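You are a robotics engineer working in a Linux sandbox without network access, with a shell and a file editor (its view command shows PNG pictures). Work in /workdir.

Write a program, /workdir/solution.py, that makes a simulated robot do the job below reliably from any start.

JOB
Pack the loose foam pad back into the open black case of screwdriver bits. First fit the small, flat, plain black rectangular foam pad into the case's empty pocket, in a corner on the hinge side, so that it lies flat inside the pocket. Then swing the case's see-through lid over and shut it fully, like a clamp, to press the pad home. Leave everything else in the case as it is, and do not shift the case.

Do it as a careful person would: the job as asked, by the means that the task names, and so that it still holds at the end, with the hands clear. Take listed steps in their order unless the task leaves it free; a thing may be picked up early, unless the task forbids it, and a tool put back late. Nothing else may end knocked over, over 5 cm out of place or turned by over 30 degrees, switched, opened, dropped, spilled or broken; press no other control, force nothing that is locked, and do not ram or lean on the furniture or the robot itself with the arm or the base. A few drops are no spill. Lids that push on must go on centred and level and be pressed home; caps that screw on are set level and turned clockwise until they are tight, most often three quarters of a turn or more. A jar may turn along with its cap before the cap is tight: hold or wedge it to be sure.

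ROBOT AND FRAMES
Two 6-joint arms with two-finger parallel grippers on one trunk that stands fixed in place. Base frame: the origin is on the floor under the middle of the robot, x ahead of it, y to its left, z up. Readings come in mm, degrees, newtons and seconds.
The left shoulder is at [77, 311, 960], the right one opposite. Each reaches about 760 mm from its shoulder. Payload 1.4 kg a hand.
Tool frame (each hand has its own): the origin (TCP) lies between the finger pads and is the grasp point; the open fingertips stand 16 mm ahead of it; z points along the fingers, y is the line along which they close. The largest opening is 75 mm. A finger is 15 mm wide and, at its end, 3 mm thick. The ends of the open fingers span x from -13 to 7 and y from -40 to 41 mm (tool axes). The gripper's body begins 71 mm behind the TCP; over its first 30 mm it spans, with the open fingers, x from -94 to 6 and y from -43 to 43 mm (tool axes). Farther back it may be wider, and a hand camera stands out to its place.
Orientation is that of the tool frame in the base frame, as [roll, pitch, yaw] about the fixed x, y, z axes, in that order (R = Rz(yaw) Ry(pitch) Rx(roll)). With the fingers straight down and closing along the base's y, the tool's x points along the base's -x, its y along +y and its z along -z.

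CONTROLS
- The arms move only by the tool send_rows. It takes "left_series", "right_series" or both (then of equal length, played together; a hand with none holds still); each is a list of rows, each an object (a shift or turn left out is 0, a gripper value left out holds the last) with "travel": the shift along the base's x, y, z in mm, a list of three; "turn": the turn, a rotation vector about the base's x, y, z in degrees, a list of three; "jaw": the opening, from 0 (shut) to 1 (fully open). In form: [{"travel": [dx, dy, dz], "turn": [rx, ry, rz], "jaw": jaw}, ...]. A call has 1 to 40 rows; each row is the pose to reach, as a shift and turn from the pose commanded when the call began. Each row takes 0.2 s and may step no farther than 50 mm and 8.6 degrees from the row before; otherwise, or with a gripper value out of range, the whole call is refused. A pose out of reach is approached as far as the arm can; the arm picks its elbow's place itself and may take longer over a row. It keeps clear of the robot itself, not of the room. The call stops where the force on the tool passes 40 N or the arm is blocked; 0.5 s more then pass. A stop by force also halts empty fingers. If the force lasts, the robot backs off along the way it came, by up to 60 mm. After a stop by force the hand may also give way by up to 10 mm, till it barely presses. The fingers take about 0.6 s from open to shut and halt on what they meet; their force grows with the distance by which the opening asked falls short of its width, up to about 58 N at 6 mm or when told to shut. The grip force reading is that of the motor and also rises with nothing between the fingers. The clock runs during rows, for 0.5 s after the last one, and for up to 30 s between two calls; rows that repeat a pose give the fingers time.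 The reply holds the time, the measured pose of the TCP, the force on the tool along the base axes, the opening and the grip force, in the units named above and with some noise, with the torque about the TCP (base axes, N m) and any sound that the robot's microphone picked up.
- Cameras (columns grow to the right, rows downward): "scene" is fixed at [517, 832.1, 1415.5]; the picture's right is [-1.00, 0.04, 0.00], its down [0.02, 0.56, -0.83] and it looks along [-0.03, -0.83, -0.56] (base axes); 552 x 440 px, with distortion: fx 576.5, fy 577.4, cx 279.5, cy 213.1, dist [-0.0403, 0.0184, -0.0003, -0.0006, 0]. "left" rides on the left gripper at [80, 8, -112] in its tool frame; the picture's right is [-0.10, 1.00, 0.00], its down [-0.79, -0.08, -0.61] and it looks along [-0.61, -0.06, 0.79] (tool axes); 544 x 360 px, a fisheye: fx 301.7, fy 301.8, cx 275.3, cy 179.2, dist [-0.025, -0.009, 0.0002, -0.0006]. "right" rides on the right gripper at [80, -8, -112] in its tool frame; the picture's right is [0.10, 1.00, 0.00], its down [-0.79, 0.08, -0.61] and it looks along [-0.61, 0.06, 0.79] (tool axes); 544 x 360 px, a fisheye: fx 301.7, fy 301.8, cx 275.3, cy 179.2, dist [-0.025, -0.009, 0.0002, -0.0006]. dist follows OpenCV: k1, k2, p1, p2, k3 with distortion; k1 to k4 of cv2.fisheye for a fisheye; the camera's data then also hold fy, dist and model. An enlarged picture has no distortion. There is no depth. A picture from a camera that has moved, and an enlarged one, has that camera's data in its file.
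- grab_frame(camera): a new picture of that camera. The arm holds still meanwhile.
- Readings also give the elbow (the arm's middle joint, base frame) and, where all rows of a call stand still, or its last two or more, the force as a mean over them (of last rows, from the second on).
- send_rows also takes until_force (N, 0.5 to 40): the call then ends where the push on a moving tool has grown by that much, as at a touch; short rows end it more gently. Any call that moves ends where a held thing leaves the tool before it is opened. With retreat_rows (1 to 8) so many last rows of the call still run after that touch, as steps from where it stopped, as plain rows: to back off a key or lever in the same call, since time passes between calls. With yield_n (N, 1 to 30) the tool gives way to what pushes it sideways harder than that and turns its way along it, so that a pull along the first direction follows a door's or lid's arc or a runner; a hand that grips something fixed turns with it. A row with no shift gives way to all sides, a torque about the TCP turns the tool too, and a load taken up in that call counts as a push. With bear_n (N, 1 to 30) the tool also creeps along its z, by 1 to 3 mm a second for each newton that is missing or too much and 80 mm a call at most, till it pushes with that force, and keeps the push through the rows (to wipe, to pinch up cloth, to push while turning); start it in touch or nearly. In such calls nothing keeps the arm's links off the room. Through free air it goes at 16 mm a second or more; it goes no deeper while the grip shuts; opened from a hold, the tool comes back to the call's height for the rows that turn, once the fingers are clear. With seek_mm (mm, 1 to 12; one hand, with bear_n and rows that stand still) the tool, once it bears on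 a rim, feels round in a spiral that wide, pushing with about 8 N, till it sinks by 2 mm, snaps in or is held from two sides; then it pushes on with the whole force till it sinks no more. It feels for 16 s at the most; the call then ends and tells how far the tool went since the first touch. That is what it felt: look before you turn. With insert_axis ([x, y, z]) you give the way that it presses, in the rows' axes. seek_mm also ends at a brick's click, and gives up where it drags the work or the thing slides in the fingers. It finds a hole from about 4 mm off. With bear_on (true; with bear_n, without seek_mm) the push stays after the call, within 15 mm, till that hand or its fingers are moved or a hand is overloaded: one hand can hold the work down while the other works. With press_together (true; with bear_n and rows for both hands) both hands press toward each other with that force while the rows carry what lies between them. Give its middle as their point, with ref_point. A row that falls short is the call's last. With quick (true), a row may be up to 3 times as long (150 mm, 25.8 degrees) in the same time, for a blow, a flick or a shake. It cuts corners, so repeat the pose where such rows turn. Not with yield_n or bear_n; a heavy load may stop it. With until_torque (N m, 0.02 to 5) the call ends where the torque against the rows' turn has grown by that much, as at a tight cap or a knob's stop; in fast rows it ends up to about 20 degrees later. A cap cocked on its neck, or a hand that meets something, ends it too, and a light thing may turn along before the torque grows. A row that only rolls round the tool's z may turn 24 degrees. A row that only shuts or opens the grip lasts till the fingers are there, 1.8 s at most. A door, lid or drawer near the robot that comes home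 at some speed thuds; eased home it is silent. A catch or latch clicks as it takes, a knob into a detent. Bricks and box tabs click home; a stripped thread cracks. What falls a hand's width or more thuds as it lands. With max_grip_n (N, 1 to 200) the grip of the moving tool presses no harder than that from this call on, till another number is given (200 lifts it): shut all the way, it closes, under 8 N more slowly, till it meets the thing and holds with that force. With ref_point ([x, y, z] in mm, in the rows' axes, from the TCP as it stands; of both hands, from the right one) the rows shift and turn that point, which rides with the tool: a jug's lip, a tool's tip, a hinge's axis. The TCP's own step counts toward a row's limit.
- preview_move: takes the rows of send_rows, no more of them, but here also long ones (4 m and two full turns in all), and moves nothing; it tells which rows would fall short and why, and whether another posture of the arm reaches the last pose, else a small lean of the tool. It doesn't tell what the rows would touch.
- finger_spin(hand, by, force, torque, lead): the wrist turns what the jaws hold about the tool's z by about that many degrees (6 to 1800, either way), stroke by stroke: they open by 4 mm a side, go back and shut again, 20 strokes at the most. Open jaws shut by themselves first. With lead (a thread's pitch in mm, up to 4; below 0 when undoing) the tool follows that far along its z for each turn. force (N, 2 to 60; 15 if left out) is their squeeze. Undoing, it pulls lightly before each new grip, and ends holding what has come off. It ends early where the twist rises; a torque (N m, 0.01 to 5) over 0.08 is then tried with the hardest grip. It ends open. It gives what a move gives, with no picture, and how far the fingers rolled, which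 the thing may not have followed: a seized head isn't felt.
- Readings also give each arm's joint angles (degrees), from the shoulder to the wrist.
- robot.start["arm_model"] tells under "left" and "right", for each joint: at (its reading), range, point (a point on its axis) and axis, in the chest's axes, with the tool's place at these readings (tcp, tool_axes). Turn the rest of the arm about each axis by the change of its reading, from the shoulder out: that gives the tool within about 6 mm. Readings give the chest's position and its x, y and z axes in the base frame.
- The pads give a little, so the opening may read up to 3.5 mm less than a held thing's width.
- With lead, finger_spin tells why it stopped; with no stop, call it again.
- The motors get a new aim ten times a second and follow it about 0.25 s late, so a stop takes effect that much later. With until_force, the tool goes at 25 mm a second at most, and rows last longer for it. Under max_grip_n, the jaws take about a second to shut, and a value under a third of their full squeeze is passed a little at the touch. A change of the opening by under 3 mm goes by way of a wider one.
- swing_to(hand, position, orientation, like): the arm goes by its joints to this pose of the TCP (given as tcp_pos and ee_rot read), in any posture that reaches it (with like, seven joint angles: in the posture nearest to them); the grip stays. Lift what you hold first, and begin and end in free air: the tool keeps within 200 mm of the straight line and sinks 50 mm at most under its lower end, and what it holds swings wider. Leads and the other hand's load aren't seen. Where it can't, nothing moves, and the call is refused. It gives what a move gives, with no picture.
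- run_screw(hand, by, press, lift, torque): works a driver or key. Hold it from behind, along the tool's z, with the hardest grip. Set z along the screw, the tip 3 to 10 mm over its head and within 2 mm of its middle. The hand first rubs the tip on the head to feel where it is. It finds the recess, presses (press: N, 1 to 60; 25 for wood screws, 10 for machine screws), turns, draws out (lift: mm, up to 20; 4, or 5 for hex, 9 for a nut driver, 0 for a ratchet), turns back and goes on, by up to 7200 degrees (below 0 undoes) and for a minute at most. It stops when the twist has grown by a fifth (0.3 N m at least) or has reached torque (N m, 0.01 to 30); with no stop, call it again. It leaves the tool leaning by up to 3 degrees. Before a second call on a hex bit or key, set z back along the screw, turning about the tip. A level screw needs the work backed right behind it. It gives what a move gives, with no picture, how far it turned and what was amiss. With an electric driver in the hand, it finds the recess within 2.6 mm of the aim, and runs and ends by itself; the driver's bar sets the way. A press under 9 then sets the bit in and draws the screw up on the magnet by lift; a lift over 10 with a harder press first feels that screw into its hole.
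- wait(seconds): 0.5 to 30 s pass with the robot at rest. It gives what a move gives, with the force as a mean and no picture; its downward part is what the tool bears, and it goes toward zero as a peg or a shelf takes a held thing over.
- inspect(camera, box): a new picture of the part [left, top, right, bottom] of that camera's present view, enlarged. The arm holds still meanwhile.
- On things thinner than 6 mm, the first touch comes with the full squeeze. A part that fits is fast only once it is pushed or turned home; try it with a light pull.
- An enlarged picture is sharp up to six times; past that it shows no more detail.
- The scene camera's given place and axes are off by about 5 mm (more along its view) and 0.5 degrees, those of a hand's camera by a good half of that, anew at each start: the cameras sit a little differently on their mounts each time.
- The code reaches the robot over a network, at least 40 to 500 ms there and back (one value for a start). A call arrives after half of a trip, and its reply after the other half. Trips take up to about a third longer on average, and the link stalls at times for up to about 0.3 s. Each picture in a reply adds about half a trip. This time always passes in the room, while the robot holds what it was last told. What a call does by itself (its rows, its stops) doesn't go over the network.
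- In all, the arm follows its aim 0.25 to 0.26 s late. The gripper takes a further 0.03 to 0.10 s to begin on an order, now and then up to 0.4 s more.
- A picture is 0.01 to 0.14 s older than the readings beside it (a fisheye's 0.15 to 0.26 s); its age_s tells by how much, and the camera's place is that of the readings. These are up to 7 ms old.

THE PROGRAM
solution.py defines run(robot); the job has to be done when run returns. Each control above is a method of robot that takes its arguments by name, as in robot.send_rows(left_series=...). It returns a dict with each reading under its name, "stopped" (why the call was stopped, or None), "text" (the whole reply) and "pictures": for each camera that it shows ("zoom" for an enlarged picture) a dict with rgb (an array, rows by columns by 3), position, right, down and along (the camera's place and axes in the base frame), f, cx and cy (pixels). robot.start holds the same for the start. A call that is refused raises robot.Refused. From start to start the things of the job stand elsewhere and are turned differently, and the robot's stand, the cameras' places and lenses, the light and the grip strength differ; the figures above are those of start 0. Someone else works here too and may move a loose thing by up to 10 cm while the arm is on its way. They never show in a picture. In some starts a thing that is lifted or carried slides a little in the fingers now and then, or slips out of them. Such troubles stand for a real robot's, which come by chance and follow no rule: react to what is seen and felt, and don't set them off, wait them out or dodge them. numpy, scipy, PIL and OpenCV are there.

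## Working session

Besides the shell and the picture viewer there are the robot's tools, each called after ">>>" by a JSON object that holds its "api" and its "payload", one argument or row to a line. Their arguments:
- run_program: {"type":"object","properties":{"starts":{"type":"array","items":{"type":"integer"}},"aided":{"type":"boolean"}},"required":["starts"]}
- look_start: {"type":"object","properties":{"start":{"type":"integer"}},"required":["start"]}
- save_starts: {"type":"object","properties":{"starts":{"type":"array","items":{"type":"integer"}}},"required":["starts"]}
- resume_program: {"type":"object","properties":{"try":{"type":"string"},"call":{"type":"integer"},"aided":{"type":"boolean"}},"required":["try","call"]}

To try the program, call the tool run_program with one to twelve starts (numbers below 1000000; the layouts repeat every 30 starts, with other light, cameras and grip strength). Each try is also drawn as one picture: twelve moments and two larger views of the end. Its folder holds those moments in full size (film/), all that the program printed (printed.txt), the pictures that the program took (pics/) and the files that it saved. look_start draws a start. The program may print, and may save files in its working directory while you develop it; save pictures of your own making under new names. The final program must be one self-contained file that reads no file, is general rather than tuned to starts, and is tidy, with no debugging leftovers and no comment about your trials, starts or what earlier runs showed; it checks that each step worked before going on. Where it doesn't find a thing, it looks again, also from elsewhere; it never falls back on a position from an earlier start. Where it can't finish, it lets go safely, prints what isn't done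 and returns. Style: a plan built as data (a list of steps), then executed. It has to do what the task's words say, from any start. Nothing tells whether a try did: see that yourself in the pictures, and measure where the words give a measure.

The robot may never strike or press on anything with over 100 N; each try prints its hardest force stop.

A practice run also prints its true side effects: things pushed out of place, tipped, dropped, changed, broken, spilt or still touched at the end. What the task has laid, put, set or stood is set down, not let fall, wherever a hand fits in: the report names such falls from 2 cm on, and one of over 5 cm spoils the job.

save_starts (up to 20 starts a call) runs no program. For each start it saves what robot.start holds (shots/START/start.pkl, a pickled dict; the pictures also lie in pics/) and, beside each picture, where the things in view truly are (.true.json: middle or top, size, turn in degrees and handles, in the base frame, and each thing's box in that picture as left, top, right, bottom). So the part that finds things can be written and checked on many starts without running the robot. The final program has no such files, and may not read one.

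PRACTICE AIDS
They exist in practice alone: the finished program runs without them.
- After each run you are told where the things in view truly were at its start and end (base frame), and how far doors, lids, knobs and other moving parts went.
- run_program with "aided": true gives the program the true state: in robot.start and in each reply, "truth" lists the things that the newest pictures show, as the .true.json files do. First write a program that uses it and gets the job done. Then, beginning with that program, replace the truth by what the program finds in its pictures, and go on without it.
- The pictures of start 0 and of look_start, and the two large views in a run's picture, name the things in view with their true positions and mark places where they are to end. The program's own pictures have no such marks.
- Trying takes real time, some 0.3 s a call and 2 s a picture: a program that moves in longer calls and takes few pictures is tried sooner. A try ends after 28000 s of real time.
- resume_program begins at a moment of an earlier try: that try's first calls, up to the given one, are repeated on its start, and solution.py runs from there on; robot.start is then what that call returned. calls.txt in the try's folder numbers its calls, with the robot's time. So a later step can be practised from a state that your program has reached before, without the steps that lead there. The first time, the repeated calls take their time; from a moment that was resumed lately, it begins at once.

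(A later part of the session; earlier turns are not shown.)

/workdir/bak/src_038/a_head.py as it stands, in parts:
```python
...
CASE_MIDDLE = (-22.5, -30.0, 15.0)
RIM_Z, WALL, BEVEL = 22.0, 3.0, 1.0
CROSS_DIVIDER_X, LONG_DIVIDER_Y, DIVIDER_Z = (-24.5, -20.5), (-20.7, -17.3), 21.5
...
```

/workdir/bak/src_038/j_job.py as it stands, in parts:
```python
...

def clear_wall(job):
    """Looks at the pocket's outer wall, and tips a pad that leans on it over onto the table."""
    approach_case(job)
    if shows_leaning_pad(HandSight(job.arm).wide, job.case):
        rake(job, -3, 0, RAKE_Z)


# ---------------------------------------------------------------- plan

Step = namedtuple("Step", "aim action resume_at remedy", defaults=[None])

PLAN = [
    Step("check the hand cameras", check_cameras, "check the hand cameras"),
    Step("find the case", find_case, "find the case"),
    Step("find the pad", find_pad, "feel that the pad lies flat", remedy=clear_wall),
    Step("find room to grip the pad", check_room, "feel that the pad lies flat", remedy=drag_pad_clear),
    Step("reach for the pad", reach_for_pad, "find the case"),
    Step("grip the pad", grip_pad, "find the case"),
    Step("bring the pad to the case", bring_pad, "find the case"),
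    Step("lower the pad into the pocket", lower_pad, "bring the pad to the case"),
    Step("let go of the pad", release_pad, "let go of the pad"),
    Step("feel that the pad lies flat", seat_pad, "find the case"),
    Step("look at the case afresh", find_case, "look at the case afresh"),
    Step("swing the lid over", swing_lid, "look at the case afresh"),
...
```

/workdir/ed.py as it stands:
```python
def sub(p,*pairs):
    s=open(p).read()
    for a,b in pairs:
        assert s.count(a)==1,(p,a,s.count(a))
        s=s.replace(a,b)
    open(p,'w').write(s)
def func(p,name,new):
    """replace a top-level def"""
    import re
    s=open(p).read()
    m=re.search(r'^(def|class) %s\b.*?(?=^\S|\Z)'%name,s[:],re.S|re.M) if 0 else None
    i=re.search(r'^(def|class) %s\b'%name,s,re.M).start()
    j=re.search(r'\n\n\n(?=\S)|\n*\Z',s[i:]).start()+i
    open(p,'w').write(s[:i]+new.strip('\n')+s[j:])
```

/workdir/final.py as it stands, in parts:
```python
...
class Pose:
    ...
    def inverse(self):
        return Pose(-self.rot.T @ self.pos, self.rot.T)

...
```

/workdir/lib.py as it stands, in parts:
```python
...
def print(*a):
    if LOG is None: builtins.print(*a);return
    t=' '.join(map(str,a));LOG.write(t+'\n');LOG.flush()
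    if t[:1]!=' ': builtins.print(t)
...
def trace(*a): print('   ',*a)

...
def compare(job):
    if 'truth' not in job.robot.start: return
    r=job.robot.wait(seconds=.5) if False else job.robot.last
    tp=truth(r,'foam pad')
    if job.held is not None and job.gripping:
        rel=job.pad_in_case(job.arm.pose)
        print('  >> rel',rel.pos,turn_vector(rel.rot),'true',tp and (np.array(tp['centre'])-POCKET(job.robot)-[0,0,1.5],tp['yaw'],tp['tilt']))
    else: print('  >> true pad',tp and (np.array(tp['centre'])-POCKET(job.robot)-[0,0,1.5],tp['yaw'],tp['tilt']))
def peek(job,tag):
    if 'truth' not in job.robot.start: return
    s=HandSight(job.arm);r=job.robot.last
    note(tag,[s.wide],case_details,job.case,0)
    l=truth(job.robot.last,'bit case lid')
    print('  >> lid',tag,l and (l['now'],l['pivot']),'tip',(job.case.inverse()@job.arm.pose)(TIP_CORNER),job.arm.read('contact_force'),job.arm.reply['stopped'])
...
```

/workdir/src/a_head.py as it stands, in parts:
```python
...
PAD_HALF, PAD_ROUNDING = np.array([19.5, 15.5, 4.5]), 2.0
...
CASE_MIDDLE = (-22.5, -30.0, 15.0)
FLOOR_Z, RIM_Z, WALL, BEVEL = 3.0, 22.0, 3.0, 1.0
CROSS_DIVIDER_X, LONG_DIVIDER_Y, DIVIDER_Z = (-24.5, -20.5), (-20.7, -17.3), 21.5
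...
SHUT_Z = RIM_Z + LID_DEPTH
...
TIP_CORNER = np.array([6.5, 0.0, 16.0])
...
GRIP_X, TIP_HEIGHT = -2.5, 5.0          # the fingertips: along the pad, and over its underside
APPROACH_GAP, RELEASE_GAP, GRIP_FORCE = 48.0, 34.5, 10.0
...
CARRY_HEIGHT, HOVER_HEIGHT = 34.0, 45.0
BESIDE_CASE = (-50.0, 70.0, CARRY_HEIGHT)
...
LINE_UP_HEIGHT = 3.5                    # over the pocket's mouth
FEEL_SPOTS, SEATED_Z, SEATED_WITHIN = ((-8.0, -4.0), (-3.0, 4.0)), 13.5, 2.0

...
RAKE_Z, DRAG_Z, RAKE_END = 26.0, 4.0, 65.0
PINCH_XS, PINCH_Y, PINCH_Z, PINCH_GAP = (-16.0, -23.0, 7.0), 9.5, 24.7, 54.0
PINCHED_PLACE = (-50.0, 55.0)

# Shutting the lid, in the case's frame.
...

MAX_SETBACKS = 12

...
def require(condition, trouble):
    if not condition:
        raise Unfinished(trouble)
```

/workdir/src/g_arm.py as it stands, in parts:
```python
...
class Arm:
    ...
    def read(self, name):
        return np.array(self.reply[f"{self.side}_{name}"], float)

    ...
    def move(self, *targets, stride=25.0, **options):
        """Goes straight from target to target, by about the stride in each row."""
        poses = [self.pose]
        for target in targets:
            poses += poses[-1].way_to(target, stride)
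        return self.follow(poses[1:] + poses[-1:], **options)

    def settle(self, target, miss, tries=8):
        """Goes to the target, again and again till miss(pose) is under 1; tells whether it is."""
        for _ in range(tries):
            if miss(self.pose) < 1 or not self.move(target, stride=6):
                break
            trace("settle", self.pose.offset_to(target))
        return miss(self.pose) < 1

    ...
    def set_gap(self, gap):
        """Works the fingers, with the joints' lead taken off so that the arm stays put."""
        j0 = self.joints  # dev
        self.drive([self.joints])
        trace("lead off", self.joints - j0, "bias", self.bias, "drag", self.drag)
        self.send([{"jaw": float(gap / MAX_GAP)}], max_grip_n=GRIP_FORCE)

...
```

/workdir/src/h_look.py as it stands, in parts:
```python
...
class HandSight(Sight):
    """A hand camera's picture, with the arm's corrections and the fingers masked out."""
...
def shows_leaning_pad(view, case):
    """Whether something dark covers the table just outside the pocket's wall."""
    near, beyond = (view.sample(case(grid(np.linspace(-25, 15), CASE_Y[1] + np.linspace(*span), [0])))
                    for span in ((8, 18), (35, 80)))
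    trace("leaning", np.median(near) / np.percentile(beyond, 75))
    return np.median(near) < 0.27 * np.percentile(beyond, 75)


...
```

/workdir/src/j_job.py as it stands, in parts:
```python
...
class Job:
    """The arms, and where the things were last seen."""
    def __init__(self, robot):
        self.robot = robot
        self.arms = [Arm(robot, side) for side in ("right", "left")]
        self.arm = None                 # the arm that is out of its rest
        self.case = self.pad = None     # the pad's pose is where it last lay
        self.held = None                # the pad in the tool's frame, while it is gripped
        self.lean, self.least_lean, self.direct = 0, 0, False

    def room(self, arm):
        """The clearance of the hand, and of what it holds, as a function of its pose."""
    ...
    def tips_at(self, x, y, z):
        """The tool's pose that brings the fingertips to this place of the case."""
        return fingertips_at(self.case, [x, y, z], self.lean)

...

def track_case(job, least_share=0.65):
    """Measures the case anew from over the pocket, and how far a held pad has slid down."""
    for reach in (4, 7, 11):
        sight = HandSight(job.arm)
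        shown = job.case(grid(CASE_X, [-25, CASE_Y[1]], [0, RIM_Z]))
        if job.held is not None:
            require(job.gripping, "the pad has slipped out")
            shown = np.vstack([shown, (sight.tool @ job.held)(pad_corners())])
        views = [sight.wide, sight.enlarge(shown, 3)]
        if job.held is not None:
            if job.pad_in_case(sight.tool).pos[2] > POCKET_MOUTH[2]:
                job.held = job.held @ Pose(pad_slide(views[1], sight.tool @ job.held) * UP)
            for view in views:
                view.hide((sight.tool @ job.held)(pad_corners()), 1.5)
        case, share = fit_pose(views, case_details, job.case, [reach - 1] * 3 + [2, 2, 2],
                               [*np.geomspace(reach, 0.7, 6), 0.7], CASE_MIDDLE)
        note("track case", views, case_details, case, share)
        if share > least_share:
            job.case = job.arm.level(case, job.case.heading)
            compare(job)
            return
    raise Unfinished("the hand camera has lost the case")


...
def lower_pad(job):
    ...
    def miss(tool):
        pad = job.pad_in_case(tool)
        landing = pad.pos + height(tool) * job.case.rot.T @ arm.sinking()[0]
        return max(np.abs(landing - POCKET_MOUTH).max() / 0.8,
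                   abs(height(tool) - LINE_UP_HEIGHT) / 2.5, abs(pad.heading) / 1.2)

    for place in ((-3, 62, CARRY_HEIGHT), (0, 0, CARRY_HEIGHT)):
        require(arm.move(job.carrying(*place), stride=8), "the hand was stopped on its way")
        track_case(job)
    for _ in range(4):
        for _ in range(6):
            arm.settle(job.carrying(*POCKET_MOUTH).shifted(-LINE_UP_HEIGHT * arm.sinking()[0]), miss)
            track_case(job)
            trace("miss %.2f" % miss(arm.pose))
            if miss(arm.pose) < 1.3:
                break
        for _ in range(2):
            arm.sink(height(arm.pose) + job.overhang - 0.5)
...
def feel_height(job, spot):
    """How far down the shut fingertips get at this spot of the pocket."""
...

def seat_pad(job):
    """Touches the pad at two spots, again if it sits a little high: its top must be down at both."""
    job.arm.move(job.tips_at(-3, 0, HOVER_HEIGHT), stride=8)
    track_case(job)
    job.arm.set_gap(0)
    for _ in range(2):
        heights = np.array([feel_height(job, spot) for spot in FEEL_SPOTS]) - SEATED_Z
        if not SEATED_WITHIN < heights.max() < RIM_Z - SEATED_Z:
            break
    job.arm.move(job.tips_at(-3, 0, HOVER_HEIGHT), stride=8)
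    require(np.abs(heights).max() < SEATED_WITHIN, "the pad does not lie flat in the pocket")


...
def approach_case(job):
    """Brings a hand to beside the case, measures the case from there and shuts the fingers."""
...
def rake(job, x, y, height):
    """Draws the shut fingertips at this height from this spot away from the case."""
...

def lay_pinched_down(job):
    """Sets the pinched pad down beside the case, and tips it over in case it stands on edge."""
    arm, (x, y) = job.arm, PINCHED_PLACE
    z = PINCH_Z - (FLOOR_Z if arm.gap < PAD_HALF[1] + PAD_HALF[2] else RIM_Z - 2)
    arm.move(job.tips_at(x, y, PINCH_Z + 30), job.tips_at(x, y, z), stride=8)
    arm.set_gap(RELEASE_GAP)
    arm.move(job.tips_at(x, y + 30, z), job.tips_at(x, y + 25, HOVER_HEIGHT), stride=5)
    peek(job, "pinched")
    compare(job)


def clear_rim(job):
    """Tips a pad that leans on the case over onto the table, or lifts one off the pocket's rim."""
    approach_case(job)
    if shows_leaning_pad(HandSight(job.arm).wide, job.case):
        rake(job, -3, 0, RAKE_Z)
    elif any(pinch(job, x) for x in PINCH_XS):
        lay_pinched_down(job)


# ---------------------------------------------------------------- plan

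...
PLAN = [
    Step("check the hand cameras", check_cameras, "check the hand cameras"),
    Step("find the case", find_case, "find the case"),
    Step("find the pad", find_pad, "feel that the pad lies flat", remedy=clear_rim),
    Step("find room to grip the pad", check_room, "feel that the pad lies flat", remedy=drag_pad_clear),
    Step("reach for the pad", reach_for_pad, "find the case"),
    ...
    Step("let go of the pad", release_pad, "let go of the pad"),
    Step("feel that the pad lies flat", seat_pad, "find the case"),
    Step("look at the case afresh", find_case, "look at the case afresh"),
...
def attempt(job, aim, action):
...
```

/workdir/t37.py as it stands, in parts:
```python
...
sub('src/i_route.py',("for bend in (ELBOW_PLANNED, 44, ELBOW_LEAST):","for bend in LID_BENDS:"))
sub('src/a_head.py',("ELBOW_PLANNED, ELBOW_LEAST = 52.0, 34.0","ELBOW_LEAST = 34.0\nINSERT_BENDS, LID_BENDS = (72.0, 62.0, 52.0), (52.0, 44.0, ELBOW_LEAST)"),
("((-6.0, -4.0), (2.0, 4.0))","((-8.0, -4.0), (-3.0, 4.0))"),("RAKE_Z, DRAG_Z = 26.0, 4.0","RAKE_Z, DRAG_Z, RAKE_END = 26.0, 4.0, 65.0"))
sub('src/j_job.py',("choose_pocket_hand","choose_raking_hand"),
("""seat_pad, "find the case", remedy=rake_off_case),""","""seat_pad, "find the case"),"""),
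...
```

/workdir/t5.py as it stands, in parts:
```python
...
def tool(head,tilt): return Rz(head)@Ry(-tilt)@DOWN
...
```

```bash
cd /workdir; python - <<'E'
from ed import *
sub('src/a_head.py',
 ("PINCH_XS, PINCH_Y, PINCH_Z, PINCH_GAP = (-16.0, -23.0, 7.0), 9.5, 24.7, 54.0\nPINCHED_PLACE = (-50.0, 55.0)\n",
  "PINCHES = (((-22.0, 0.0, 25.0), 37.0),      # the fingertips' place, and their opening\n"
  "           ((-10.0, 9.5, 27.0), 54.0),\n"
  "           ((9.0, 0.0, 25.0), 37.0))\n"
  "PINCHED_PLACE, PINCHED_PUSH, PINCHED_HEIGHT = (-58.0, 55.0), 38.0, 56.0\n"),
 ("MAX_SETBACKS = 12","MAX_SETBACKS = 16"))
sub('src/j_job.py',
 ("        self.lean, self.least_lean, self.direct = 0, 0, False\n",
  "        self.lean, self.least_lean, self.direct = 0, 0, False\n        self.pocket_empty = True\n"),
 ("remedy=clear_rim","remedy=clear_wall"),
 ('seat_pad, "find the case"),','feel_pad, "find the case", remedy=lift_pad_out),'))
func('src/j_job.py','seat_pad','''
def feel_pad(job):
    """Touches the pad at two spots: its top must be down at both."""
    job.arm.move(job.tips_at(-3, 0, HOVER_HEIGHT), stride=8)
    track_case(job, COVERED_SHARE)
    job.arm.set_gap(0)
    heights = np.array([feel_height(job, spot) for spot in FEEL_SPOTS]) - SEATED_Z
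    job.arm.move(job.tips_at(-3, 0, HOVER_HEIGHT), stride=8)
    job.pocket_empty = heights.max() < -SEATED_WITHIN
    require(not job.pocket_empty, "the pad is not in the pocket")
    require(np.abs(heights).max() < SEATED_WITHIN, "the pad lies askew in the pocket")
''')
func('src/j_job.py','pinch','''
def clear_wall(job):
    """Looks at the pocket's outer wall, and tips a pad that leans on it over onto the table."""
    approach_case(job)
    if shows_leaning_pad(HandSight(job.arm).wide, job.case):
        rake(job, -3, 0, RAKE_Z)


def pinch(job, place, gap):
    """Shuts the fingers just over the pocket's rim and lifts them; tells whether they hold the pad."""
    arm, (x, y, z) = job.arm, place
    arm.move(job.tips_at(x, y, HOVER_HEIGHT), stride=12)
    arm.set_gap(gap)
    for height in (SHUT_Z, z):
        track_case(job, COVERED_SHARE)
        aim = job.tips_at(x, y, height)
        arm.settle(aim, lambda tool: np.abs(tool.pos - aim.pos).max(), tries=3)
    trace("pinch at", (job.case.inverse() @ arm.pose)(TIP_CORNER))
    arm.set_gap(0)
    trace("pinch gap", arm.gap)
    arm.move(job.tips_at(x, y, PINCHED_HEIGHT), stride=6)
    return arm.gap > PAD_HALF[2]
''')
func('src/j_job.py','lay_pinched_down','''
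def lift_pad_out(job):
    """Lifts a pad that stands out of the pocket onto the table, and tips it over if it is on edge."""
    arm, (x, y) = job.arm, PINCHED_PLACE
    if not job.pocket_empty and any(pinch(job, *way) for way in PINCHES):
        z = RIM_Z if arm.gap < PAD_HALF[1] + PAD_HALF[2] else TIP_HEIGHT
        arm.move(job.tips_at(x, y, PINCHED_HEIGHT), job.tips_at(x, y, z), stride=8)
        arm.set_gap(RELEASE_GAP)
        arm.move(job.tips_at(x, y + PINCHED_PUSH, z), job.tips_at(*BESIDE_CASE[:2], PINCHED_HEIGHT), stride=5)
        peek(job, "pinched")
        compare(job)
''')
s=open('src/j_job.py').read()
i=s.index('def clear_rim');j=s.index('# ---------------------------------------------------------------- plan')
s=s[:i]+s[j:]
s=s.replace("    track_case(job)\n    height = job.tip_height","    track_case(job, COVERED_SHARE)\n    height = job.tip_height").replace("least_share=0.65","least_share=CLEAR_SHARE")
open('src/j_job.py','w').write(s)
sub('src/a_head.py',("FEEL_SPOTS,","CLEAR_SHARE, COVERED_SHARE = 0.65, 0.52     # of the case's edges, if the pad may cover some\nFEEL_SPOTS,"),
 ("FLOOR_Z, RIM_Z, WALL, BEVEL = 3.0, 22.0, 3.0, 1.0","RIM_Z, WALL, BEVEL = 22.0, 3.0, 1.0"))
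E
sed -n '/^def feel_height/,/^def swing_lid/p' src/j_job.py; sed -n '/remedies for/,$p' src/j_job.py
```

```text
def feel_height(job, spot):
    """How far down the shut fingertips get at this spot of the pocket."""
    arm = job.arm
    arm.move(job.tips_at(*spot, CARRY_HEIGHT), job.tips_at(*spot, SEATED_Z + 4), stride=4)
    if job.tip_height < RIM_Z:
        arm.sink(job.tip_height - (SEATED_Z - 5.5))
    track_case(job, COVERED_SHARE)
    height = job.tip_height
    trace("seat tips at", (job.case.inverse() @ arm.pose)(TIP_CORNER))
    arm.sink(-6)
    arm.move(job.tips_at(*spot, CARRY_HEIGHT), stride=6)
    return height


def feel_pad(job):
    """Touches the pad at two spots: its top must be down at both."""
    job.arm.move(job.tips_at(-3, 0, HOVER_HEIGHT), stride=8)
    track_case(job, COVERED_SHARE)
    job.arm.set_gap(0)
    heights = np.array([feel_height(job, spot) for spot in FEEL_SPOTS]) - SEATED_Z
    job.arm.move(job.tips_at(-3, 0, HOVER_HEIGHT), stride=8)
    job.pocket_empty = heights.max() < -SEATED_WITHIN
    require(not job.pocket_empty, "the pad is not in the pocket")
    require(np.abs(heights).max() < SEATED_WITHIN, "the pad lies askew in the pocket")


def swing_lid(job):
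# ---------------------------------------------------------------- remedies for a fallen pad

def approach_case(job):
    """Brings a hand to beside the case, measures the case from there and shuts the fingers."""
    arm, job.lean = choose_raking_hand(job.arms, job.case)
    job.use(arm)
    job.go(job.tips_at(*BESIDE_CASE[:2], HOVER_HEIGHT))
    arm.set_gap(APPROACH_GAP)
    measure_mount(arm)
    measure_case(job, HandSight(arm))
    arm.set_gap(0)


def rake(job, x, y, height):
    """Draws the shut fingertips at this height from this spot away from the case."""
    arm = job.arm
    job.go(job.tips_at(x, y, HOVER_HEIGHT), stride=12)
    arm.move(job.tips_at(x, y, height + 12), stride=8)
    track_case(job)
    down = job.tips_at(x, y, height)
    arm.settle(down, lambda tool: abs(tool.pos[2] - down.pos[2]), tries=3)
    trace("rake from", (job.case.inverse() @ arm.pose)(TIP_CORNER))
    arm.move(job.tips_at(x, RAKE_END, height), stride=4)
    peek(job, "raked")
    compare(job)
    arm.move(job.tips_at(x, RAKE_END - 5, HOVER_HEIGHT), stride=8)


def drag_pad_clear(job):
    """Pushes a pad that lies too near the case away; with no gap to reach into, drags its top."""
    x, y, _ = job.case.inverse()(job.pad.pos)
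    approach_case(job)
    starts = [start for start in np.arange(y - 30, y + 5)
              if job.room(job.arm)(job.tips_at(x, start, DRAG_Z)) > 2]
    if starts and y < RAKE_END + 15:
        rake(job, x, starts[0], DRAG_Z)


def clear_wall(job):
    """Looks at the pocket's outer wall, and tips a pad that leans on it over onto the table."""
    approach_case(job)
    if shows_leaning_pad(HandSight(job.arm).wide, job.case):
        rake(job, -3, 0, RAKE_Z)


def pinch(job, place, gap):
    """Shuts the fingers just over the pocket's rim and lifts them; tells whether they hold the pad."""
    arm, (x, y, z) = job.arm, place
    arm.move(job.tips_at(x, y, HOVER_HEIGHT), stride=12)
    arm.set_gap(gap)
    for height in (SHUT_Z, z):
        track_case(job, COVERED_SHARE)
        aim = job.tips_at(x, y, height)
        arm.settle(aim, lambda tool: np.abs(tool.pos - aim.pos).max(), tries=3)
    trace("pinch at", (job.case.inverse() @ arm.pose)(TIP_CORNER))
    arm.set_gap(0)
    trace("pinch gap", arm.gap)
    arm.move(job.tips_at(x, y, PINCHED_HEIGHT), stride=6)
    return arm.gap > PAD_HALF[2]


def lift_pad_out(job):
    """Lifts a pad that stands out of the pocket onto the table, and tips it over if it is on edge."""
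    arm, (x, y) = job.arm, PINCHED_PLACE
    if not job.pocket_empty and any(pinch(job, *way) for way in PINCHES):
        z = RIM_Z if arm.gap < PAD_HALF[1] + PAD_HALF[2] else TIP_HEIGHT
        arm.move(job.tips_at(x, y, PINCHED_HEIGHT), job.tips_at(x, y, z), stride=8)
        arm.set_gap(RELEASE_GAP)
        arm.move(job.tips_at(x, y + PINCHED_PUSH, z), job.tips_at(*BESIDE_CASE[:2], PINCHED_HEIGHT), stride=5)
        peek(job, "pinched")
        compare(job)


# ---------------------------------------------------------------- plan

Step = namedtuple("Step", "aim action resume_at remedy", defaults=[None])

PLAN = [
    Step("check the hand cameras", check_cameras, "check the hand cameras"),
    Step("find the case", find_case, "find the case"),
    Step("find the pad", find_pad, "feel that the pad lies flat", remedy=clear_wall),
    Step("find room to grip the pad", check_room, "feel that the pad lies flat", remedy=drag_pad_clear),
    Step("reach for the pad", reach_for_pad, "find the case"),
    Step("grip the pad", grip_pad, "find the case"),
    Step("bring the pad to the case", bring_pad, "find the case"),
    Step("lower the pad into the pocket", lower_pad, "bring the pad to the case"),
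    Step("let go of the pad", release_pad, "let go of the pad"),
    Step("feel that the pad lies flat", feel_pad, "find the case", remedy=lift_pad_out),
    Step("look at the case afresh", find_case, "look at the case afresh"),
    Step("swing the lid over", swing_lid, "look at the case afresh"),
    Step("shut the lid fully", shut_lid, "look at the case afresh"),
    Step("take the hands away", withdraw, "take the hands away"),
]


def attempt(job, aim, action):
    trace("==", aim, action.__name__)
    try:
        action(job)
    except (Unfinished, job.robot.Refused) as trouble:
        print(f"{aim}: {trouble}")
        return False
    return True


def run(robot):
    """Works through the plan; a failed step gets its remedy, and work resumes where it says."""
    job = Job(robot)
    aims = [step.aim for step in PLAN]
    index = setbacks = 0
    while index < len(PLAN) and setbacks <= MAX_SETBACKS:
        step = PLAN[index]
        if attempt(job, step.aim, step.action):
            index += 1
        else:
            setbacks += 1
            mended = step.remedy is None or attempt(job, step.aim, step.remedy)
            index = aims.index(step.resume_at if mended else "find the case")
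    if index < len(PLAN):
        attempt(job, aims[-1], withdraw)
        print("Not done:", "; ".join(aims[index:-1] or aims[-1:]))
```

```bash
cd /workdir; python - <<'E'
from ed import *
sub('src/j_job.py',
 ("        self.pocket_empty = True\n","        self.askew = False              # whether the pad was felt standing askew in the pocket\n"),
 ('''    job.arm.move(job.tips_at(-3, 0, HOVER_HEIGHT), stride=8)
    track_case(job, COVERED_SHARE)
    job.arm.set_gap(0)
''','''    job.askew = False
    job.arm.move(job.tips_at(-3, 0, HOVER_HEIGHT), stride=8)
    track_case(job, COVERED_SHARE)
    job.arm.set_gap(0)
'''),
 ('''    job.pocket_empty = heights.max() < -SEATED_WITHIN
    require(not job.pocket_empty, "the pad is not in the pocket")
    require(np.abs(heights).max() < SEATED_WITHIN, "the pad lies askew in the pocket")
''','''    require(heights.max() > -SEATED_WITHIN, "the pad is not in the pocket")
    job.askew = np.abs(heights).max() > SEATED_WITHIN
    require(not job.askew, "the pad lies askew in the pocket")
'''),
 ("if not job.pocket_empty and any(","if job.askew and any("))
func('src/j_job.py','run','''
def run(robot):
    """Works through the plan; a failed step gets its remedy, and work resumes where it says."""
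    job = Job(robot)
    aims = [step.aim for step in PLAN]
    index = setbacks = 0
    while index < len(PLAN):
        step = PLAN[index]
        if attempt(job, step.aim, step.action):
            index += 1
        elif setbacks < MAX_SETBACKS:
            setbacks += 1
            mended = step.remedy is None or attempt(job, step.aim, step.remedy)
            index = aims.index(step.resume_at if mended else "find the case")
        else:
            attempt(job, aims[-1], withdraw)
            print("Not done:", "; ".join(aims[index:-1] or aims[-1:]))
            return
''')
E
echo '[[0,-5,0],[0,6,0],[-5,4,0],[0,11,0],[-2,15,0],[-6,-2,0],[-4,0,0],[1,-9,0],[5,0,0],[-3,8,0]]' > drops.json; rm -f locks/*; python -c "import lib"
```

```text
(no output)
```

>>> {"api": "run_program", "payload": {
  "starts": [39,33,57,41,44,49,35,37,46,43],
  "aided": true
}}

```text
start 39: the program ran to its end; ended at 778 s after 495 calls; force stops 0; side effects: none; picture: runs/041_start39/film.png
truly, at the start (base frame, mm): foam pad middle [468.0, 124.0, 724.0], turned -86.0 degrees; bit case pocket top [542.0, -90.0, 723.0], turned -90.0 degrees; bit case lid middle [607.0, -150.0, 778.0], turned to 123.8 degrees (shut 0.0, open 180.0); small opening pick middle [490.0, -89.0, 733.0], turned -90.0 degrees; bit case middle [521.0, -160.0, 731.0], turned -90.0 degrees; bit magnetiser middle [497.0, -90.0, 727.0], turned -90.0 degrees; power adapter middle [625.0, -150.0, 749.0], turned 0.0 degrees
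truly, at the end (base frame, mm): foam pad middle [503.0, -14.0, 735.0], turned -108.0 degrees; bit case pocket top [542.0, -90.0, 723.0], turned -90.0 degrees; bit case lid middle [607.0, -150.0, 778.0], turned to 123.8 degrees (shut 0.0, open 180.0); blue brush middle [370.0, 513.0, 723.0], turned -82.0 degrees; plastic spudger middle [410.0, 510.0, 722.0], turned -94.0 degrees; alcohol pad middle [490.0, 500.0, 734.0], turned -90.0 degrees; square bit middle [483.0, -205.0, 737.0], turned -90.0 degrees; square bit middle [483.0, -189.0, 737.0], turned -90.0 degrees; bit case middle [521.0, -160.0, 731.0], turned -90.0 degrees; microfibre cloth middle [424.0, 698.0, 721.0]; small opening pick middle [490.0, -89.0, 733.0], turned -90.0 degrees
truly, parts that move: bit case lid turns from 0 (shut) to 180 (open) degrees: 123.8 at the start, 123.7 to 123.8 on the way, 123.8 at the end
drop at [-6, -2, 0]
dropped (array([-6., -4., 25.]), -91.0, 0)
lower the pad into the pocket: dropped on purpose
bring the pad to the case: the pad has slipped out
find the pad: no camera shows the pad
feel that the pad lies flat: the pad lies askew in the pocket
find room to grip the pad: neither hand can grip the pad where it lies
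feel that the pad lies flat: the pad is not in the pocket
find room to grip the pad: neither hand can grip the pad where it lies
feel that the pad lies flat: the pad is not in the pocket
find room to grip the pad: neither hand can grip the pad where it lies
feel that the pad lies flat: the pad is not in the pocket
find room to grip the pad: neither hand can grip the pad where it lies
feel that the pad lies flat: the pad is not in the pocket
find room to grip the pad: neither hand can grip the pad where it lies
feel that the pad lies flat: the pad is not in the pocket
find the pad: no camera shows the pad
feel that the pad lies flat: the pad is not in the pocket
find the pad: no camera shows the pad
Not done: find the pad; find room to grip the pad; reach for the pad; grip the pad; bring the pad to the case; lower the pad into the pocket; let go of the pad; feel that the pad lies flat; look at the case afresh; swing the lid over; shut the lid fully

start 33: the program ran to its end; ended at 225 s after 131 calls; force stops 0; side effects: none; picture: runs/041_start33/film.png
truly, at the start (base frame, mm): foam pad middle [485.0, 139.0, 724.0], turned 109.0 degrees; bit case pocket top [492.0, -90.0, 723.0], turned -90.0 degrees; bit case lid middle [557.0, -150.0, 778.0], turned to 123.8 degrees (shut 0.0, open 180.0); blue brush middle [320.0, 513.0, 723.0], turned -82.0 degrees; plastic spudger middle [360.0, 510.0, 722.0], turned -94.0 degrees; small opening pick middle [440.0, -89.0, 733.0], turned -90.0 degrees; bit magnetiser middle [447.0, -90.0, 727.0], turned -90.0 degrees; alcohol pad middle [440.0, 500.0, 734.0], turned -90.0 degrees; bit case middle [471.0, -160.0, 731.0], turned -90.0 degrees; power adapter middle [575.0, -150.0, 749.0], turned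 0.0 degrees; microfibre cloth middle [374.0, 698.0, 721.0]
truly, at the end (base frame, mm): foam pad middle [494.0, -89.0, 727.0], turned 90.0 degrees; bit case pocket top [492.0, -90.0, 723.0], turned -90.0 degrees; bit case lid middle [469.0, -150.0, 753.0], turned to -0.0 degrees (shut 0.0, open 180.0); blue brush middle [320.0, 513.0, 723.0], turned -82.0 degrees; plastic spudger middle [360.0, 510.0, 722.0], turned -94.0 degrees; alcohol pad middle [440.0, 500.0, 734.0], turned -90.0 degrees; flat bit middle [433.0, -221.0, 737.0], turned -90.0 degrees; flat bit middle [433.0, -213.0, 737.0], turned -90.0 degrees; flat bit middle [445.0, -221.0, 737.0], turned -90.0 degrees; square bit middle [433.0, -205.0, 737.0], turned -90.0 degrees; flat bit middle [445.0, -213.0, 737.0], turned -90.0 degrees; flat bit middle [457.0, -221.0, 737.0], turned -90.0 degrees; square bit middle [433.0, -197.0, 737.0], turned -90.0 degrees; square bit middle [445.0, -205.0, 737.0], turned -90.0 degrees; flat bit middle [457.0, -213.0, 737.0], turned -90.0 degrees; flat bit middle [470.0, -221.0, 737.0], turned -90.0 degrees
truly, parts that move: bit case lid turns from 0 (shut) to 180 (open) degrees: 123.8 at the start, -0 to 123.8 on the way, -0 at the end
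drop at [5, 0, 0]
dropped (array([2., 1., 7.]), 90.0, 0)
lower the pad into the pocket: dropped on purpose
bring the pad to the case: the pad has slipped out
find the pad: no camera shows the pad

start 57: the program ran to its end; ended at 221 s after 133 calls; force stops 0; side effects: none; picture: runs/041_start57/film.png
truly, at the start (base frame, mm): foam pad middle [505.0, 161.0, 724.0], turned -118.0 degrees; bit case pocket top [542.0, -40.0, 723.0], turned -90.0 degrees; bit case lid middle [607.0, -100.0, 778.0], turned to 123.8 degrees (shut 0.0, open 180.0); blue brush middle [370.0, 563.0, 723.0], turned -82.0 degrees; plastic spudger middle [410.0, 560.0, 722.0], turned -94.0 degrees; alcohol pad middle [490.0, 550.0, 734.0], turned -90.0 degrees; bit case middle [521.0, -110.0, 731.0], turned -90.0 degrees; small opening pick middle [490.0, -39.0, 733.0], turned -90.0 degrees; bit magnetiser middle [497.0, -40.0, 727.0], turned -90.0 degrees; microfibre cloth middle [424.0, 748.0, 721.0]; power adapter middle [625.0, -100.0, 749.0], turned 0.0 degrees
truly, at the end (base frame, mm): foam pad middle [541.0, -41.0, 727.0], turned -90.0 degrees; bit case pocket top [542.0, -40.0, 723.0], turned -90.0 degrees; bit case lid middle [518.0, -100.0, 753.0], turned to -0.0 degrees (shut 0.0, open 180.0); blue brush middle [370.0, 563.0, 723.0], turned -82.0 degrees; plastic spudger middle [410.0, 560.0, 722.0], turned -94.0 degrees; alcohol pad middle [490.0, 550.0, 734.0], turned -90.0 degrees; flat bit middle [483.0, -171.0, 737.0], turned -90.0 degrees; flat bit middle [483.0, -163.0, 737.0], turned -90.0 degrees; flat bit middle [495.0, -171.0, 737.0], turned -90.0 degrees; square bit middle [483.0, -155.0, 737.0], turned -90.0 degrees; flat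 bit middle [495.0, -163.0, 737.0], turned -90.0 degrees; flat bit middle [507.0, -171.0, 737.0], turned -90.0 degrees; square bit middle [483.0, -147.0, 737.0], turned -90.0 degrees; square bit middle [495.0, -155.0, 737.0], turned -90.0 degrees; flat bit middle [507.0, -163.0, 737.0], turned -90.0 degrees; flat bit middle [519.0, -171.0, 737.0], turned -90.0 degrees
truly, parts that move: bit case lid turns from 0 (shut) to 180 (open) degrees: 123.8 at the start, -0 to 123.8 on the way, -0 at the end
drop at [-3, 8, 0]
dropped (array([-1., -1.,  7.]), -90.0, 0)
lower the pad into the pocket: dropped on purpose
bring the pad to the case: the pad has slipped out
find the pad: no camera shows the pad

start 41: the program ran to its end; ended at 443 s after 255 calls; force stops 0; side effects: none; picture: runs/041_start41/film.png
truly, at the start (base frame, mm): foam pad middle [459.0, 183.0, 724.0], turned -20.0 degrees; bit case pocket top [542.0, -40.0, 723.0], turned -90.0 degrees; bit case lid middle [607.0, -100.0, 778.0], turned to 123.8 degrees (shut 0.0, open 180.0); blue brush middle [370.0, 563.0, 723.0], turned -82.0 degrees; plastic spudger middle [410.0, 560.0, 722.0], turned -94.0 degrees; alcohol pad middle [490.0, 550.0, 734.0], turned -90.0 degrees; bit case middle [521.0, -110.0, 731.0], turned -90.0 degrees; small opening pick middle [490.0, -39.0, 733.0], turned -90.0 degrees; bit magnetiser middle [497.0, -40.0, 727.0], turned -90.0 degrees; power adapter middle [625.0, -100.0, 749.0], turned 0.0 degrees; microfibre cloth middle [424.0, 748.0, 721.0]
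truly, at the end (base frame, mm): foam pad middle [542.0, -40.0, 727.0], turned -90.0 degrees; bit case pocket top [543.0, -40.0, 723.0], turned -90.0 degrees; bit case lid middle [519.0, -100.0, 753.0], turned to -0.0 degrees (shut 0.0, open 180.0); blue brush middle [370.0, 563.0, 723.0], turned -82.0 degrees; plastic spudger middle [410.0, 560.0, 722.0], turned -94.0 degrees; alcohol pad middle [490.0, 550.0, 734.0], turned -90.0 degrees; flat bit middle [483.0, -170.0, 737.0], turned -90.0 degrees; flat bit middle [483.0, -162.0, 737.0], turned -90.0 degrees; flat bit middle [495.0, -170.0, 737.0], turned -90.0 degrees; square bit middle [483.0, -154.0, 737.0], turned -90.0 degrees; flat bit middle [495.0, -162.0, 737.0], turned -90.0 degrees; flat bit middle [508.0, -170.0, 737.0], turned -90.0 degrees; square bit middle [483.0, -146.0, 737.0], turned -90.0 degrees; square bit middle [495.0, -154.0, 737.0], turned -90.0 degrees; flat bit middle [508.0, -162.0, 737.0], turned -90.0 degrees; flat bit middle [520.0, -170.0, 737.0], turned -90.0 degrees
truly, parts that move: bit case lid turns from 0 (shut) to 180 (open) degrees: 123.8 at the start, -0 to 123.8 on the way, -0 at the end
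drop at [-4, 0, 0]
dropped (array([-4., -2., 25.]), -91.0, 0)
lower the pad into the pocket: dropped on purpose
bring the pad to the case: the pad has slipped out
find the pad: no camera shows the pad
feel that the pad lies flat: the pad lies askew in the pocket
find the pad: no camera shows the pad

start 44: the program ran to its end; ended at 259 s after 135 calls; force stops 0; side effects: none; picture: runs/041_start44/film.png
truly, at the start (base frame, mm): foam pad middle [394.0, 152.0, 724.0], turned 153.0 degrees; bit case pocket top [492.0, -40.0, 723.0], turned -90.0 degrees; bit case lid middle [557.0, -100.0, 778.0], turned to 123.8 degrees (shut 0.0, open 180.0); small opening pick middle [440.0, -39.0, 733.0], turned -90.0 degrees; bit magnetiser middle [447.0, -40.0, 727.0], turned -90.0 degrees; bit case middle [471.0, -110.0, 731.0], turned -90.0 degrees; power adapter middle [575.0, -100.0, 749.0], turned 0.0 degrees
truly, at the end (base frame, mm): foam pad middle [491.0, -41.0, 727.0], turned 91.0 degrees; bit case pocket top [492.0, -41.0, 723.0], turned -90.0 degrees; bit case lid middle [468.0, -101.0, 753.0], turned to -0.0 degrees (shut 0.0, open 180.0); blue brush middle [320.0, 563.0, 723.0], turned -82.0 degrees; plastic spudger middle [360.0, 560.0, 722.0], turned -94.0 degrees; alcohol pad middle [440.0, 550.0, 734.0], turned -90.0 degrees; flat bit middle [432.0, -172.0, 737.0], turned -90.0 degrees; flat bit middle [445.0, -172.0, 737.0], turned -90.0 degrees; flat bit middle [432.0, -164.0, 737.0], turned -90.0 degrees; flat bit middle [445.0, -164.0, 737.0], turned -90.0 degrees; flat bit middle [457.0, -172.0, 737.0], turned -90.0 degrees; square bit middle [432.0, -156.0, 737.0], turned -90.0 degrees; square bit middle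 [445.0, -156.0, 737.0], turned -90.0 degrees; flat bit middle [457.0, -164.0, 737.0], turned -90.0 degrees; square bit middle [432.0, -148.0, 737.0], turned -90.0 degrees; flat bit middle [469.0, -172.0, 737.0], turned -90.0 degrees
truly, parts that move: bit case lid turns from 0 (shut) to 180 (open) degrees: 123.8 at the start, -0 to 124.3 on the way, -0 at the end
drop at [-5, 4, 0]
dropped (array([-2., -1.,  7.]), 91.0, 0)
lower the pad into the pocket: dropped on purpose
bring the pad to the case: the pad has slipped out
find the pad: no camera shows the pad

start 49: the program ran to its end; ended at 367 s after 256 calls; force stops 0; side effects: none; picture: runs/041_start49/film.png
truly, at the start (base frame, mm): foam pad middle [478.0, 260.0, 724.0], turned 80.0 degrees; bit case pocket top [492.0, 10.0, 723.0], turned -90.0 degrees; bit case lid middle [557.0, -50.0, 778.0], turned to 123.8 degrees (shut 0.0, open 180.0); bit case middle [471.0, -60.0, 731.0], turned -90.0 degrees; small opening pick middle [440.0, 11.0, 733.0], turned -90.0 degrees; bit magnetiser middle [447.0, 10.0, 727.0], turned -90.0 degrees; power adapter middle [575.0, -50.0, 749.0], turned 0.0 degrees
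truly, at the end (base frame, mm): foam pad middle [492.0, 9.0, 727.0], turned 88.0 degrees; bit case pocket top [493.0, 10.0, 723.0], turned -90.0 degrees; bit case lid middle [469.0, -50.0, 753.0], turned to -0.0 degrees (shut 0.0, open 180.0); blue brush middle [320.0, 613.0, 723.0], turned -82.0 degrees; plastic spudger middle [360.0, 610.0, 722.0], turned -94.0 degrees; alcohol pad middle [440.0, 600.0, 734.0], turned -90.0 degrees; flat bit middle [433.0, -121.0, 737.0], turned -90.0 degrees; flat bit middle [445.0, -121.0, 737.0], turned -90.0 degrees; flat bit middle [433.0, -113.0, 737.0], turned -90.0 degrees; flat bit middle [457.0, -121.0, 737.0], turned -90.0 degrees; flat bit middle [445.0, -113.0, 737.0], turned -90.0 degrees; square bit middle [433.0, -105.0, 737.0], turned -90.0 degrees; flat bit middle [470.0, -121.0, 737.0], turned -90.0 degrees; flat bit middle [457.0, -113.0, 737.0], turned -90.0 degrees; square bit middle [445.0, -105.0, 737.0], turned -90.0 degrees; square bit middle [433.0, -97.0, 737.0], turned -90.0 degrees
truly, parts that move: bit case lid turns from 0 (shut) to 180 (open) degrees: 123.8 at the start, -0 to 123.8 on the way, -0 at the end
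drop at [0, -5, 0]
grip the pad: the pad is not where it should be
dropped (array([ 0., -2., 16.]), 90.0, 36)
lower the pad into the pocket: dropped on purpose
bring the pad to the case: the pad has slipped out
find the pad: no camera shows the pad
feel that the pad lies flat: the pad lies askew in the pocket
find the pad: no camera shows the pad

start 35: the program ran to its end; ended at 479 s after 318 calls; force stops 0; side effects: none; picture: runs/041_start35/film.png
truly, at the start (base frame, mm): foam pad middle [521.0, -6.0, 724.0], turned -123.0 degrees; bit case pocket top [542.0, -90.0, 723.0], turned -90.0 degrees; bit case lid middle [607.0, -150.0, 778.0], turned to 123.8 degrees (shut 0.0, open 180.0); small opening pick middle [490.0, -89.0, 733.0], turned -90.0 degrees; bit case middle [521.0, -160.0, 731.0], turned -90.0 degrees; bit magnetiser middle [497.0, -90.0, 727.0], turned -90.0 degrees; power adapter middle [625.0, -150.0, 749.0], turned 0.0 degrees
truly, at the end (base frame, mm): foam pad middle [552.0, -91.0, 727.0], turned -94.0 degrees; bit case pocket top [553.0, -91.0, 723.0], turned -94.0 degrees; bit case lid middle [525.0, -149.0, 753.0], turned to -0.0 degrees (shut 0.0, open 180.0); blue brush middle [370.0, 513.0, 723.0], turned -82.0 degrees; plastic spudger middle [410.0, 510.0, 722.0], turned -94.0 degrees; alcohol pad middle [490.0, 500.0, 734.0], turned -90.0 degrees; flat bit middle [485.0, -217.0, 737.0], turned -94.0 degrees; flat bit middle [485.0, -209.0, 737.0], turned -94.0 degrees; flat bit middle [497.0, -218.0, 737.0], turned -94.0 degrees; square bit middle [486.0, -201.0, 737.0], turned -94.0 degrees; flat bit middle [498.0, -210.0, 737.0], turned -94.0 degrees; flat bit middle [509.0, -219.0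, 737.0], turned -94.0 degrees; square bit middle [486.0, -193.0, 737.0], turned -94.0 degrees; square bit middle [498.0, -202.0, 737.0], turned -94.0 degrees; flat bit middle [510.0, -211.0, 737.0], turned -94.0 degrees; square bit middle [487.0, -185.0, 737.0], turned -94.0 degrees
truly, parts that move: bit case lid turns from 0 (shut) to 180 (open) degrees: 123.8 at the start, -0 to 123.9 on the way, -0 at the end
drop at [-2, 15, 0]
dropped (array([-1., 13., 26.]), -91.0, 3)
lower the pad into the pocket: dropped on purpose
bring the pad to the case: the pad has slipped out
find the pad: no camera shows the pad
feel that the pad lies flat: the pad is not in the pocket
find the pad: no camera shows the pad
feel that the pad lies flat: the pad lies askew in the pocket

start 37: the program ran to its end; ended at 343 s after 261 calls; force stops 0; side effects: none; picture: runs/041_start37/film.png
truly, at the start (base frame, mm): foam pad middle [471.0, 242.0, 724.0], turned -127.0 degrees; bit case pocket top [492.0, -40.0, 723.0], turned -90.0 degrees; bit case lid middle [557.0, -100.0, 778.0], turned to 123.8 degrees (shut 0.0, open 180.0); blue brush middle [320.0, 563.0, 723.0], turned -82.0 degrees; plastic spudger middle [360.0, 560.0, 722.0], turned -94.0 degrees; alcohol pad middle [440.0, 550.0, 734.0], turned -90.0 degrees; small opening pick middle [440.0, -39.0, 733.0], turned -90.0 degrees; bit case middle [471.0, -110.0, 731.0], turned -90.0 degrees; bit magnetiser middle [447.0, -40.0, 727.0], turned -90.0 degrees; power adapter middle [575.0, -100.0, 749.0], turned 0.0 degrees; microfibre cloth middle [374.0, 748.0, 721.0]
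truly, at the end (base frame, mm): foam pad middle [491.0, -41.0, 727.0], turned -90.0 degrees; bit case pocket top [492.0, -40.0, 723.0], turned -90.0 degrees; bit case lid middle [469.0, -100.0, 753.0], turned to -0.0 degrees (shut 0.0, open 180.0); blue brush middle [320.0, 563.0, 723.0], turned -82.0 degrees; plastic spudger middle [360.0, 560.0, 722.0], turned -94.0 degrees; alcohol pad middle [440.0, 550.0, 734.0], turned -90.0 degrees; flat bit middle [433.0, -171.0, 737.0], turned -90.0 degrees; flat bit middle [445.0, -171.0, 737.0], turned -90.0 degrees; flat bit middle [433.0, -163.0, 737.0], turned -90.0 degrees; flat bit middle [445.0, -163.0, 737.0], turned -90.0 degrees; flat bit middle [457.0, -171.0, 737.0], turned -90.0 degrees; square bit middle [433.0, -155.0, 737.0], turned -90.0 degrees; flat bit middle [457.0, -163.0, 737.0], turned -90.0 degrees; square bit middle [445.0, -155.0, 737.0], turned -90.0 degrees; flat bit middle [470.0, -171.0, 737.0], turned -90.0 degrees; square bit middle [433.0, -147.0, 737.0], turned -90.0 degrees
truly, parts that move: bit case lid turns from 0 (shut) to 180 (open) degrees: 123.8 at the start, -0 to 123.8 on the way, -0 at the end
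drop at [1, -9, 0]
bring the pad to the case: the pad has slipped out
dropped (array([ 0., -6., 17.]), -90.0, 42)
lower the pad into the pocket: dropped on purpose
bring the pad to the case: the pad has slipped out
find the pad: no camera shows the pad
feel that the pad lies flat: the pad lies askew in the pocket
find room to grip the pad: neither hand can grip the pad where it lies

start 46: the program ran to its end; ended at 475 s after 337 calls; force stops 0; side effects: none; picture: runs/041_start46/film.png
truly, at the start (base frame, mm): foam pad middle [557.0, 39.0, 724.0], turned 73.0 degrees; bit case pocket top [592.0, -90.0, 723.0], turned -90.0 degrees; bit case lid middle [657.0, -150.0, 778.0], turned to 123.8 degrees (shut 0.0, open 180.0); small opening pick middle [540.0, -89.0, 733.0], turned -90.0 degrees; bit magnetiser middle [547.0, -90.0, 727.0], turned -90.0 degrees; cross bit middle [533.0, -117.0, 737.0], turned -90.0 degrees; square bit middle [533.0, -189.0, 737.0], turned -90.0 degrees; hex bit middle [533.0, -181.0, 737.0], turned -90.0 degrees; square bit middle [533.0, -197.0, 737.0], turned -90.0 degrees; hex bit middle [533.0, -173.0, 737.0], turned -90.0 degrees; square bit middle [533.0, -205.0, 737.0], turned -90.0 degrees; hex bit middle [533.0, -165.0, 737.0], turned -90.0 degrees; star bit middle [533.0, -157.0, 737.0], turned -90.0 degrees; flat bit middle [533.0, -221.0, 737.0], turned -90.0 degrees; star bit middle [533.0, -149.0, 737.0], turned -90.0 degrees; cross bit middle [545.0, -125.0, 737.0], turned -90.0 degrees
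truly, at the end (base frame, mm): foam pad middle [592.0, -89.0, 727.0], turned 90.0 degrees; bit case pocket top [592.0, -90.0, 723.0], turned -90.0 degrees; bit case lid middle [569.0, -150.0, 753.0], turned to -0.0 degrees (shut 0.0, open 180.0); blue brush middle [420.0, 513.0, 723.0], turned -82.0 degrees; plastic spudger middle [460.0, 510.0, 722.0], turned -94.0 degrees; alcohol pad middle [540.0, 500.0, 734.0], turned -90.0 degrees; flat bit middle [533.0, -221.0, 737.0], turned -90.0 degrees; flat bit middle [533.0, -213.0, 737.0], turned -90.0 degrees; flat bit middle [545.0, -221.0, 737.0], turned -90.0 degrees; square bit middle [533.0, -205.0, 737.0], turned -90.0 degrees; flat bit middle [545.0, -213.0, 737.0], turned -90.0 degrees; square bit middle [533.0, -197.0, 737.0], turned -90.0 degrees; square bit middle [545.0, -205.0, 737.0], turned -90.0 degrees; flat bit middle [557.0, -221.0, 737.0], turned -90.0 degrees; square bit middle [533.0, -189.0, 737.0], turned -90.0 degrees; flat bit middle [557.0, -213.0, 737.0], turned -90.0 degrees
truly, parts that move: bit case lid turns from 0 (shut) to 180 (open) degrees: 123.8 at the start, -0 to 123.8 on the way, -0 at the end
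drop at [0, 11, 0]
reach for the pad: the hand camera does not show the pad
bring the pad to the case: the right arm was stopped (stopped in row 8 (right hand): the held thing left the tool; the commanded pose is now the measured one)
dropped (array([ 0.,  6., 17.]), 90.0, 45)
lower the pad into the pocket: dropped on purpose
bring the pad to the case: the pad has slipped out
find the pad: no camera shows the pad
feel that the pad lies flat: the pad lies askew in the pocket
find the pad: no camera shows the pad

start 43: the program ran to its end; ended at 368 s after 235 calls; force stops 0; side effects: none; picture: runs/041_start43/film.png
truly, at the start (base frame, mm): foam pad middle [589.0, 187.0, 724.0], turned -49.0 degrees; bit case pocket top [592.0, 10.0, 723.0], turned -90.0 degrees; bit case lid middle [657.0, -50.0, 778.0], turned to 123.8 degrees (shut 0.0, open 180.0); blue brush middle [420.0, 613.0, 723.0], turned -82.0 degrees; plastic spudger middle [460.0, 610.0, 722.0], turned -94.0 degrees; alcohol pad middle [540.0, 600.0, 734.0], turned -90.0 degrees; small opening pick middle [540.0, 11.0, 733.0], turned -90.0 degrees; bit magnetiser middle [547.0, 10.0, 727.0], turned -90.0 degrees; bit case middle [571.0, -60.0, 731.0], turned -90.0 degrees
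truly, at the end (base frame, mm): foam pad middle [592.0, 9.0, 727.0], turned -91.0 degrees; bit case pocket top [593.0, 8.0, 723.0], turned -90.0 degrees; bit case lid middle [568.0, -52.0, 753.0], turned to -0.0 degrees (shut 0.0, open 180.0); blue brush middle [420.0, 613.0, 723.0], turned -82.0 degrees; plastic spudger middle [460.0, 610.0, 722.0], turned -94.0 degrees; alcohol pad middle [540.0, 600.0, 734.0], turned -90.0 degrees; flat bit middle [533.0, -122.0, 737.0], turned -90.0 degrees; flat bit middle [533.0, -114.0, 737.0], turned -90.0 degrees; flat bit middle [545.0, -122.0, 737.0], turned -90.0 degrees; square bit middle [533.0, -106.0, 737.0], turned -90.0 degrees; flat bit middle [545.0, -114.0, 737.0], turned -90.0 degrees; flat bit middle [557.0, -122.0, 737.0], turned -90.0 degrees; laptop battery middle [430.0, -740.0, 728.0], turned -89.0 degrees
truly, parts that move: bit case lid turns from 0 (shut) to 180 (open) degrees: 123.8 at the start, -0 to 123.8 on the way, -0 at the end; near controller right stick turns from -22 (shut) to 22 (open) degrees: -0 at the start, -0 to -0 on the way, -0 at the end; near controller left stick turns from -22 (shut) to 22 (open) degrees: -0 at the start, -0 to -0 on the way, -0 at the end
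drop at [0, 6, 0]
dropped (array([-1.,  4., 17.]), -90.0, 42)
lower the pad into the pocket: dropped on purpose
bring the pad to the case: the pad has slipped out
find the pad: no camera shows the pad
feel that the pad lies flat: the pad lies askew in the pocket
find the pad: no camera shows the pad
```

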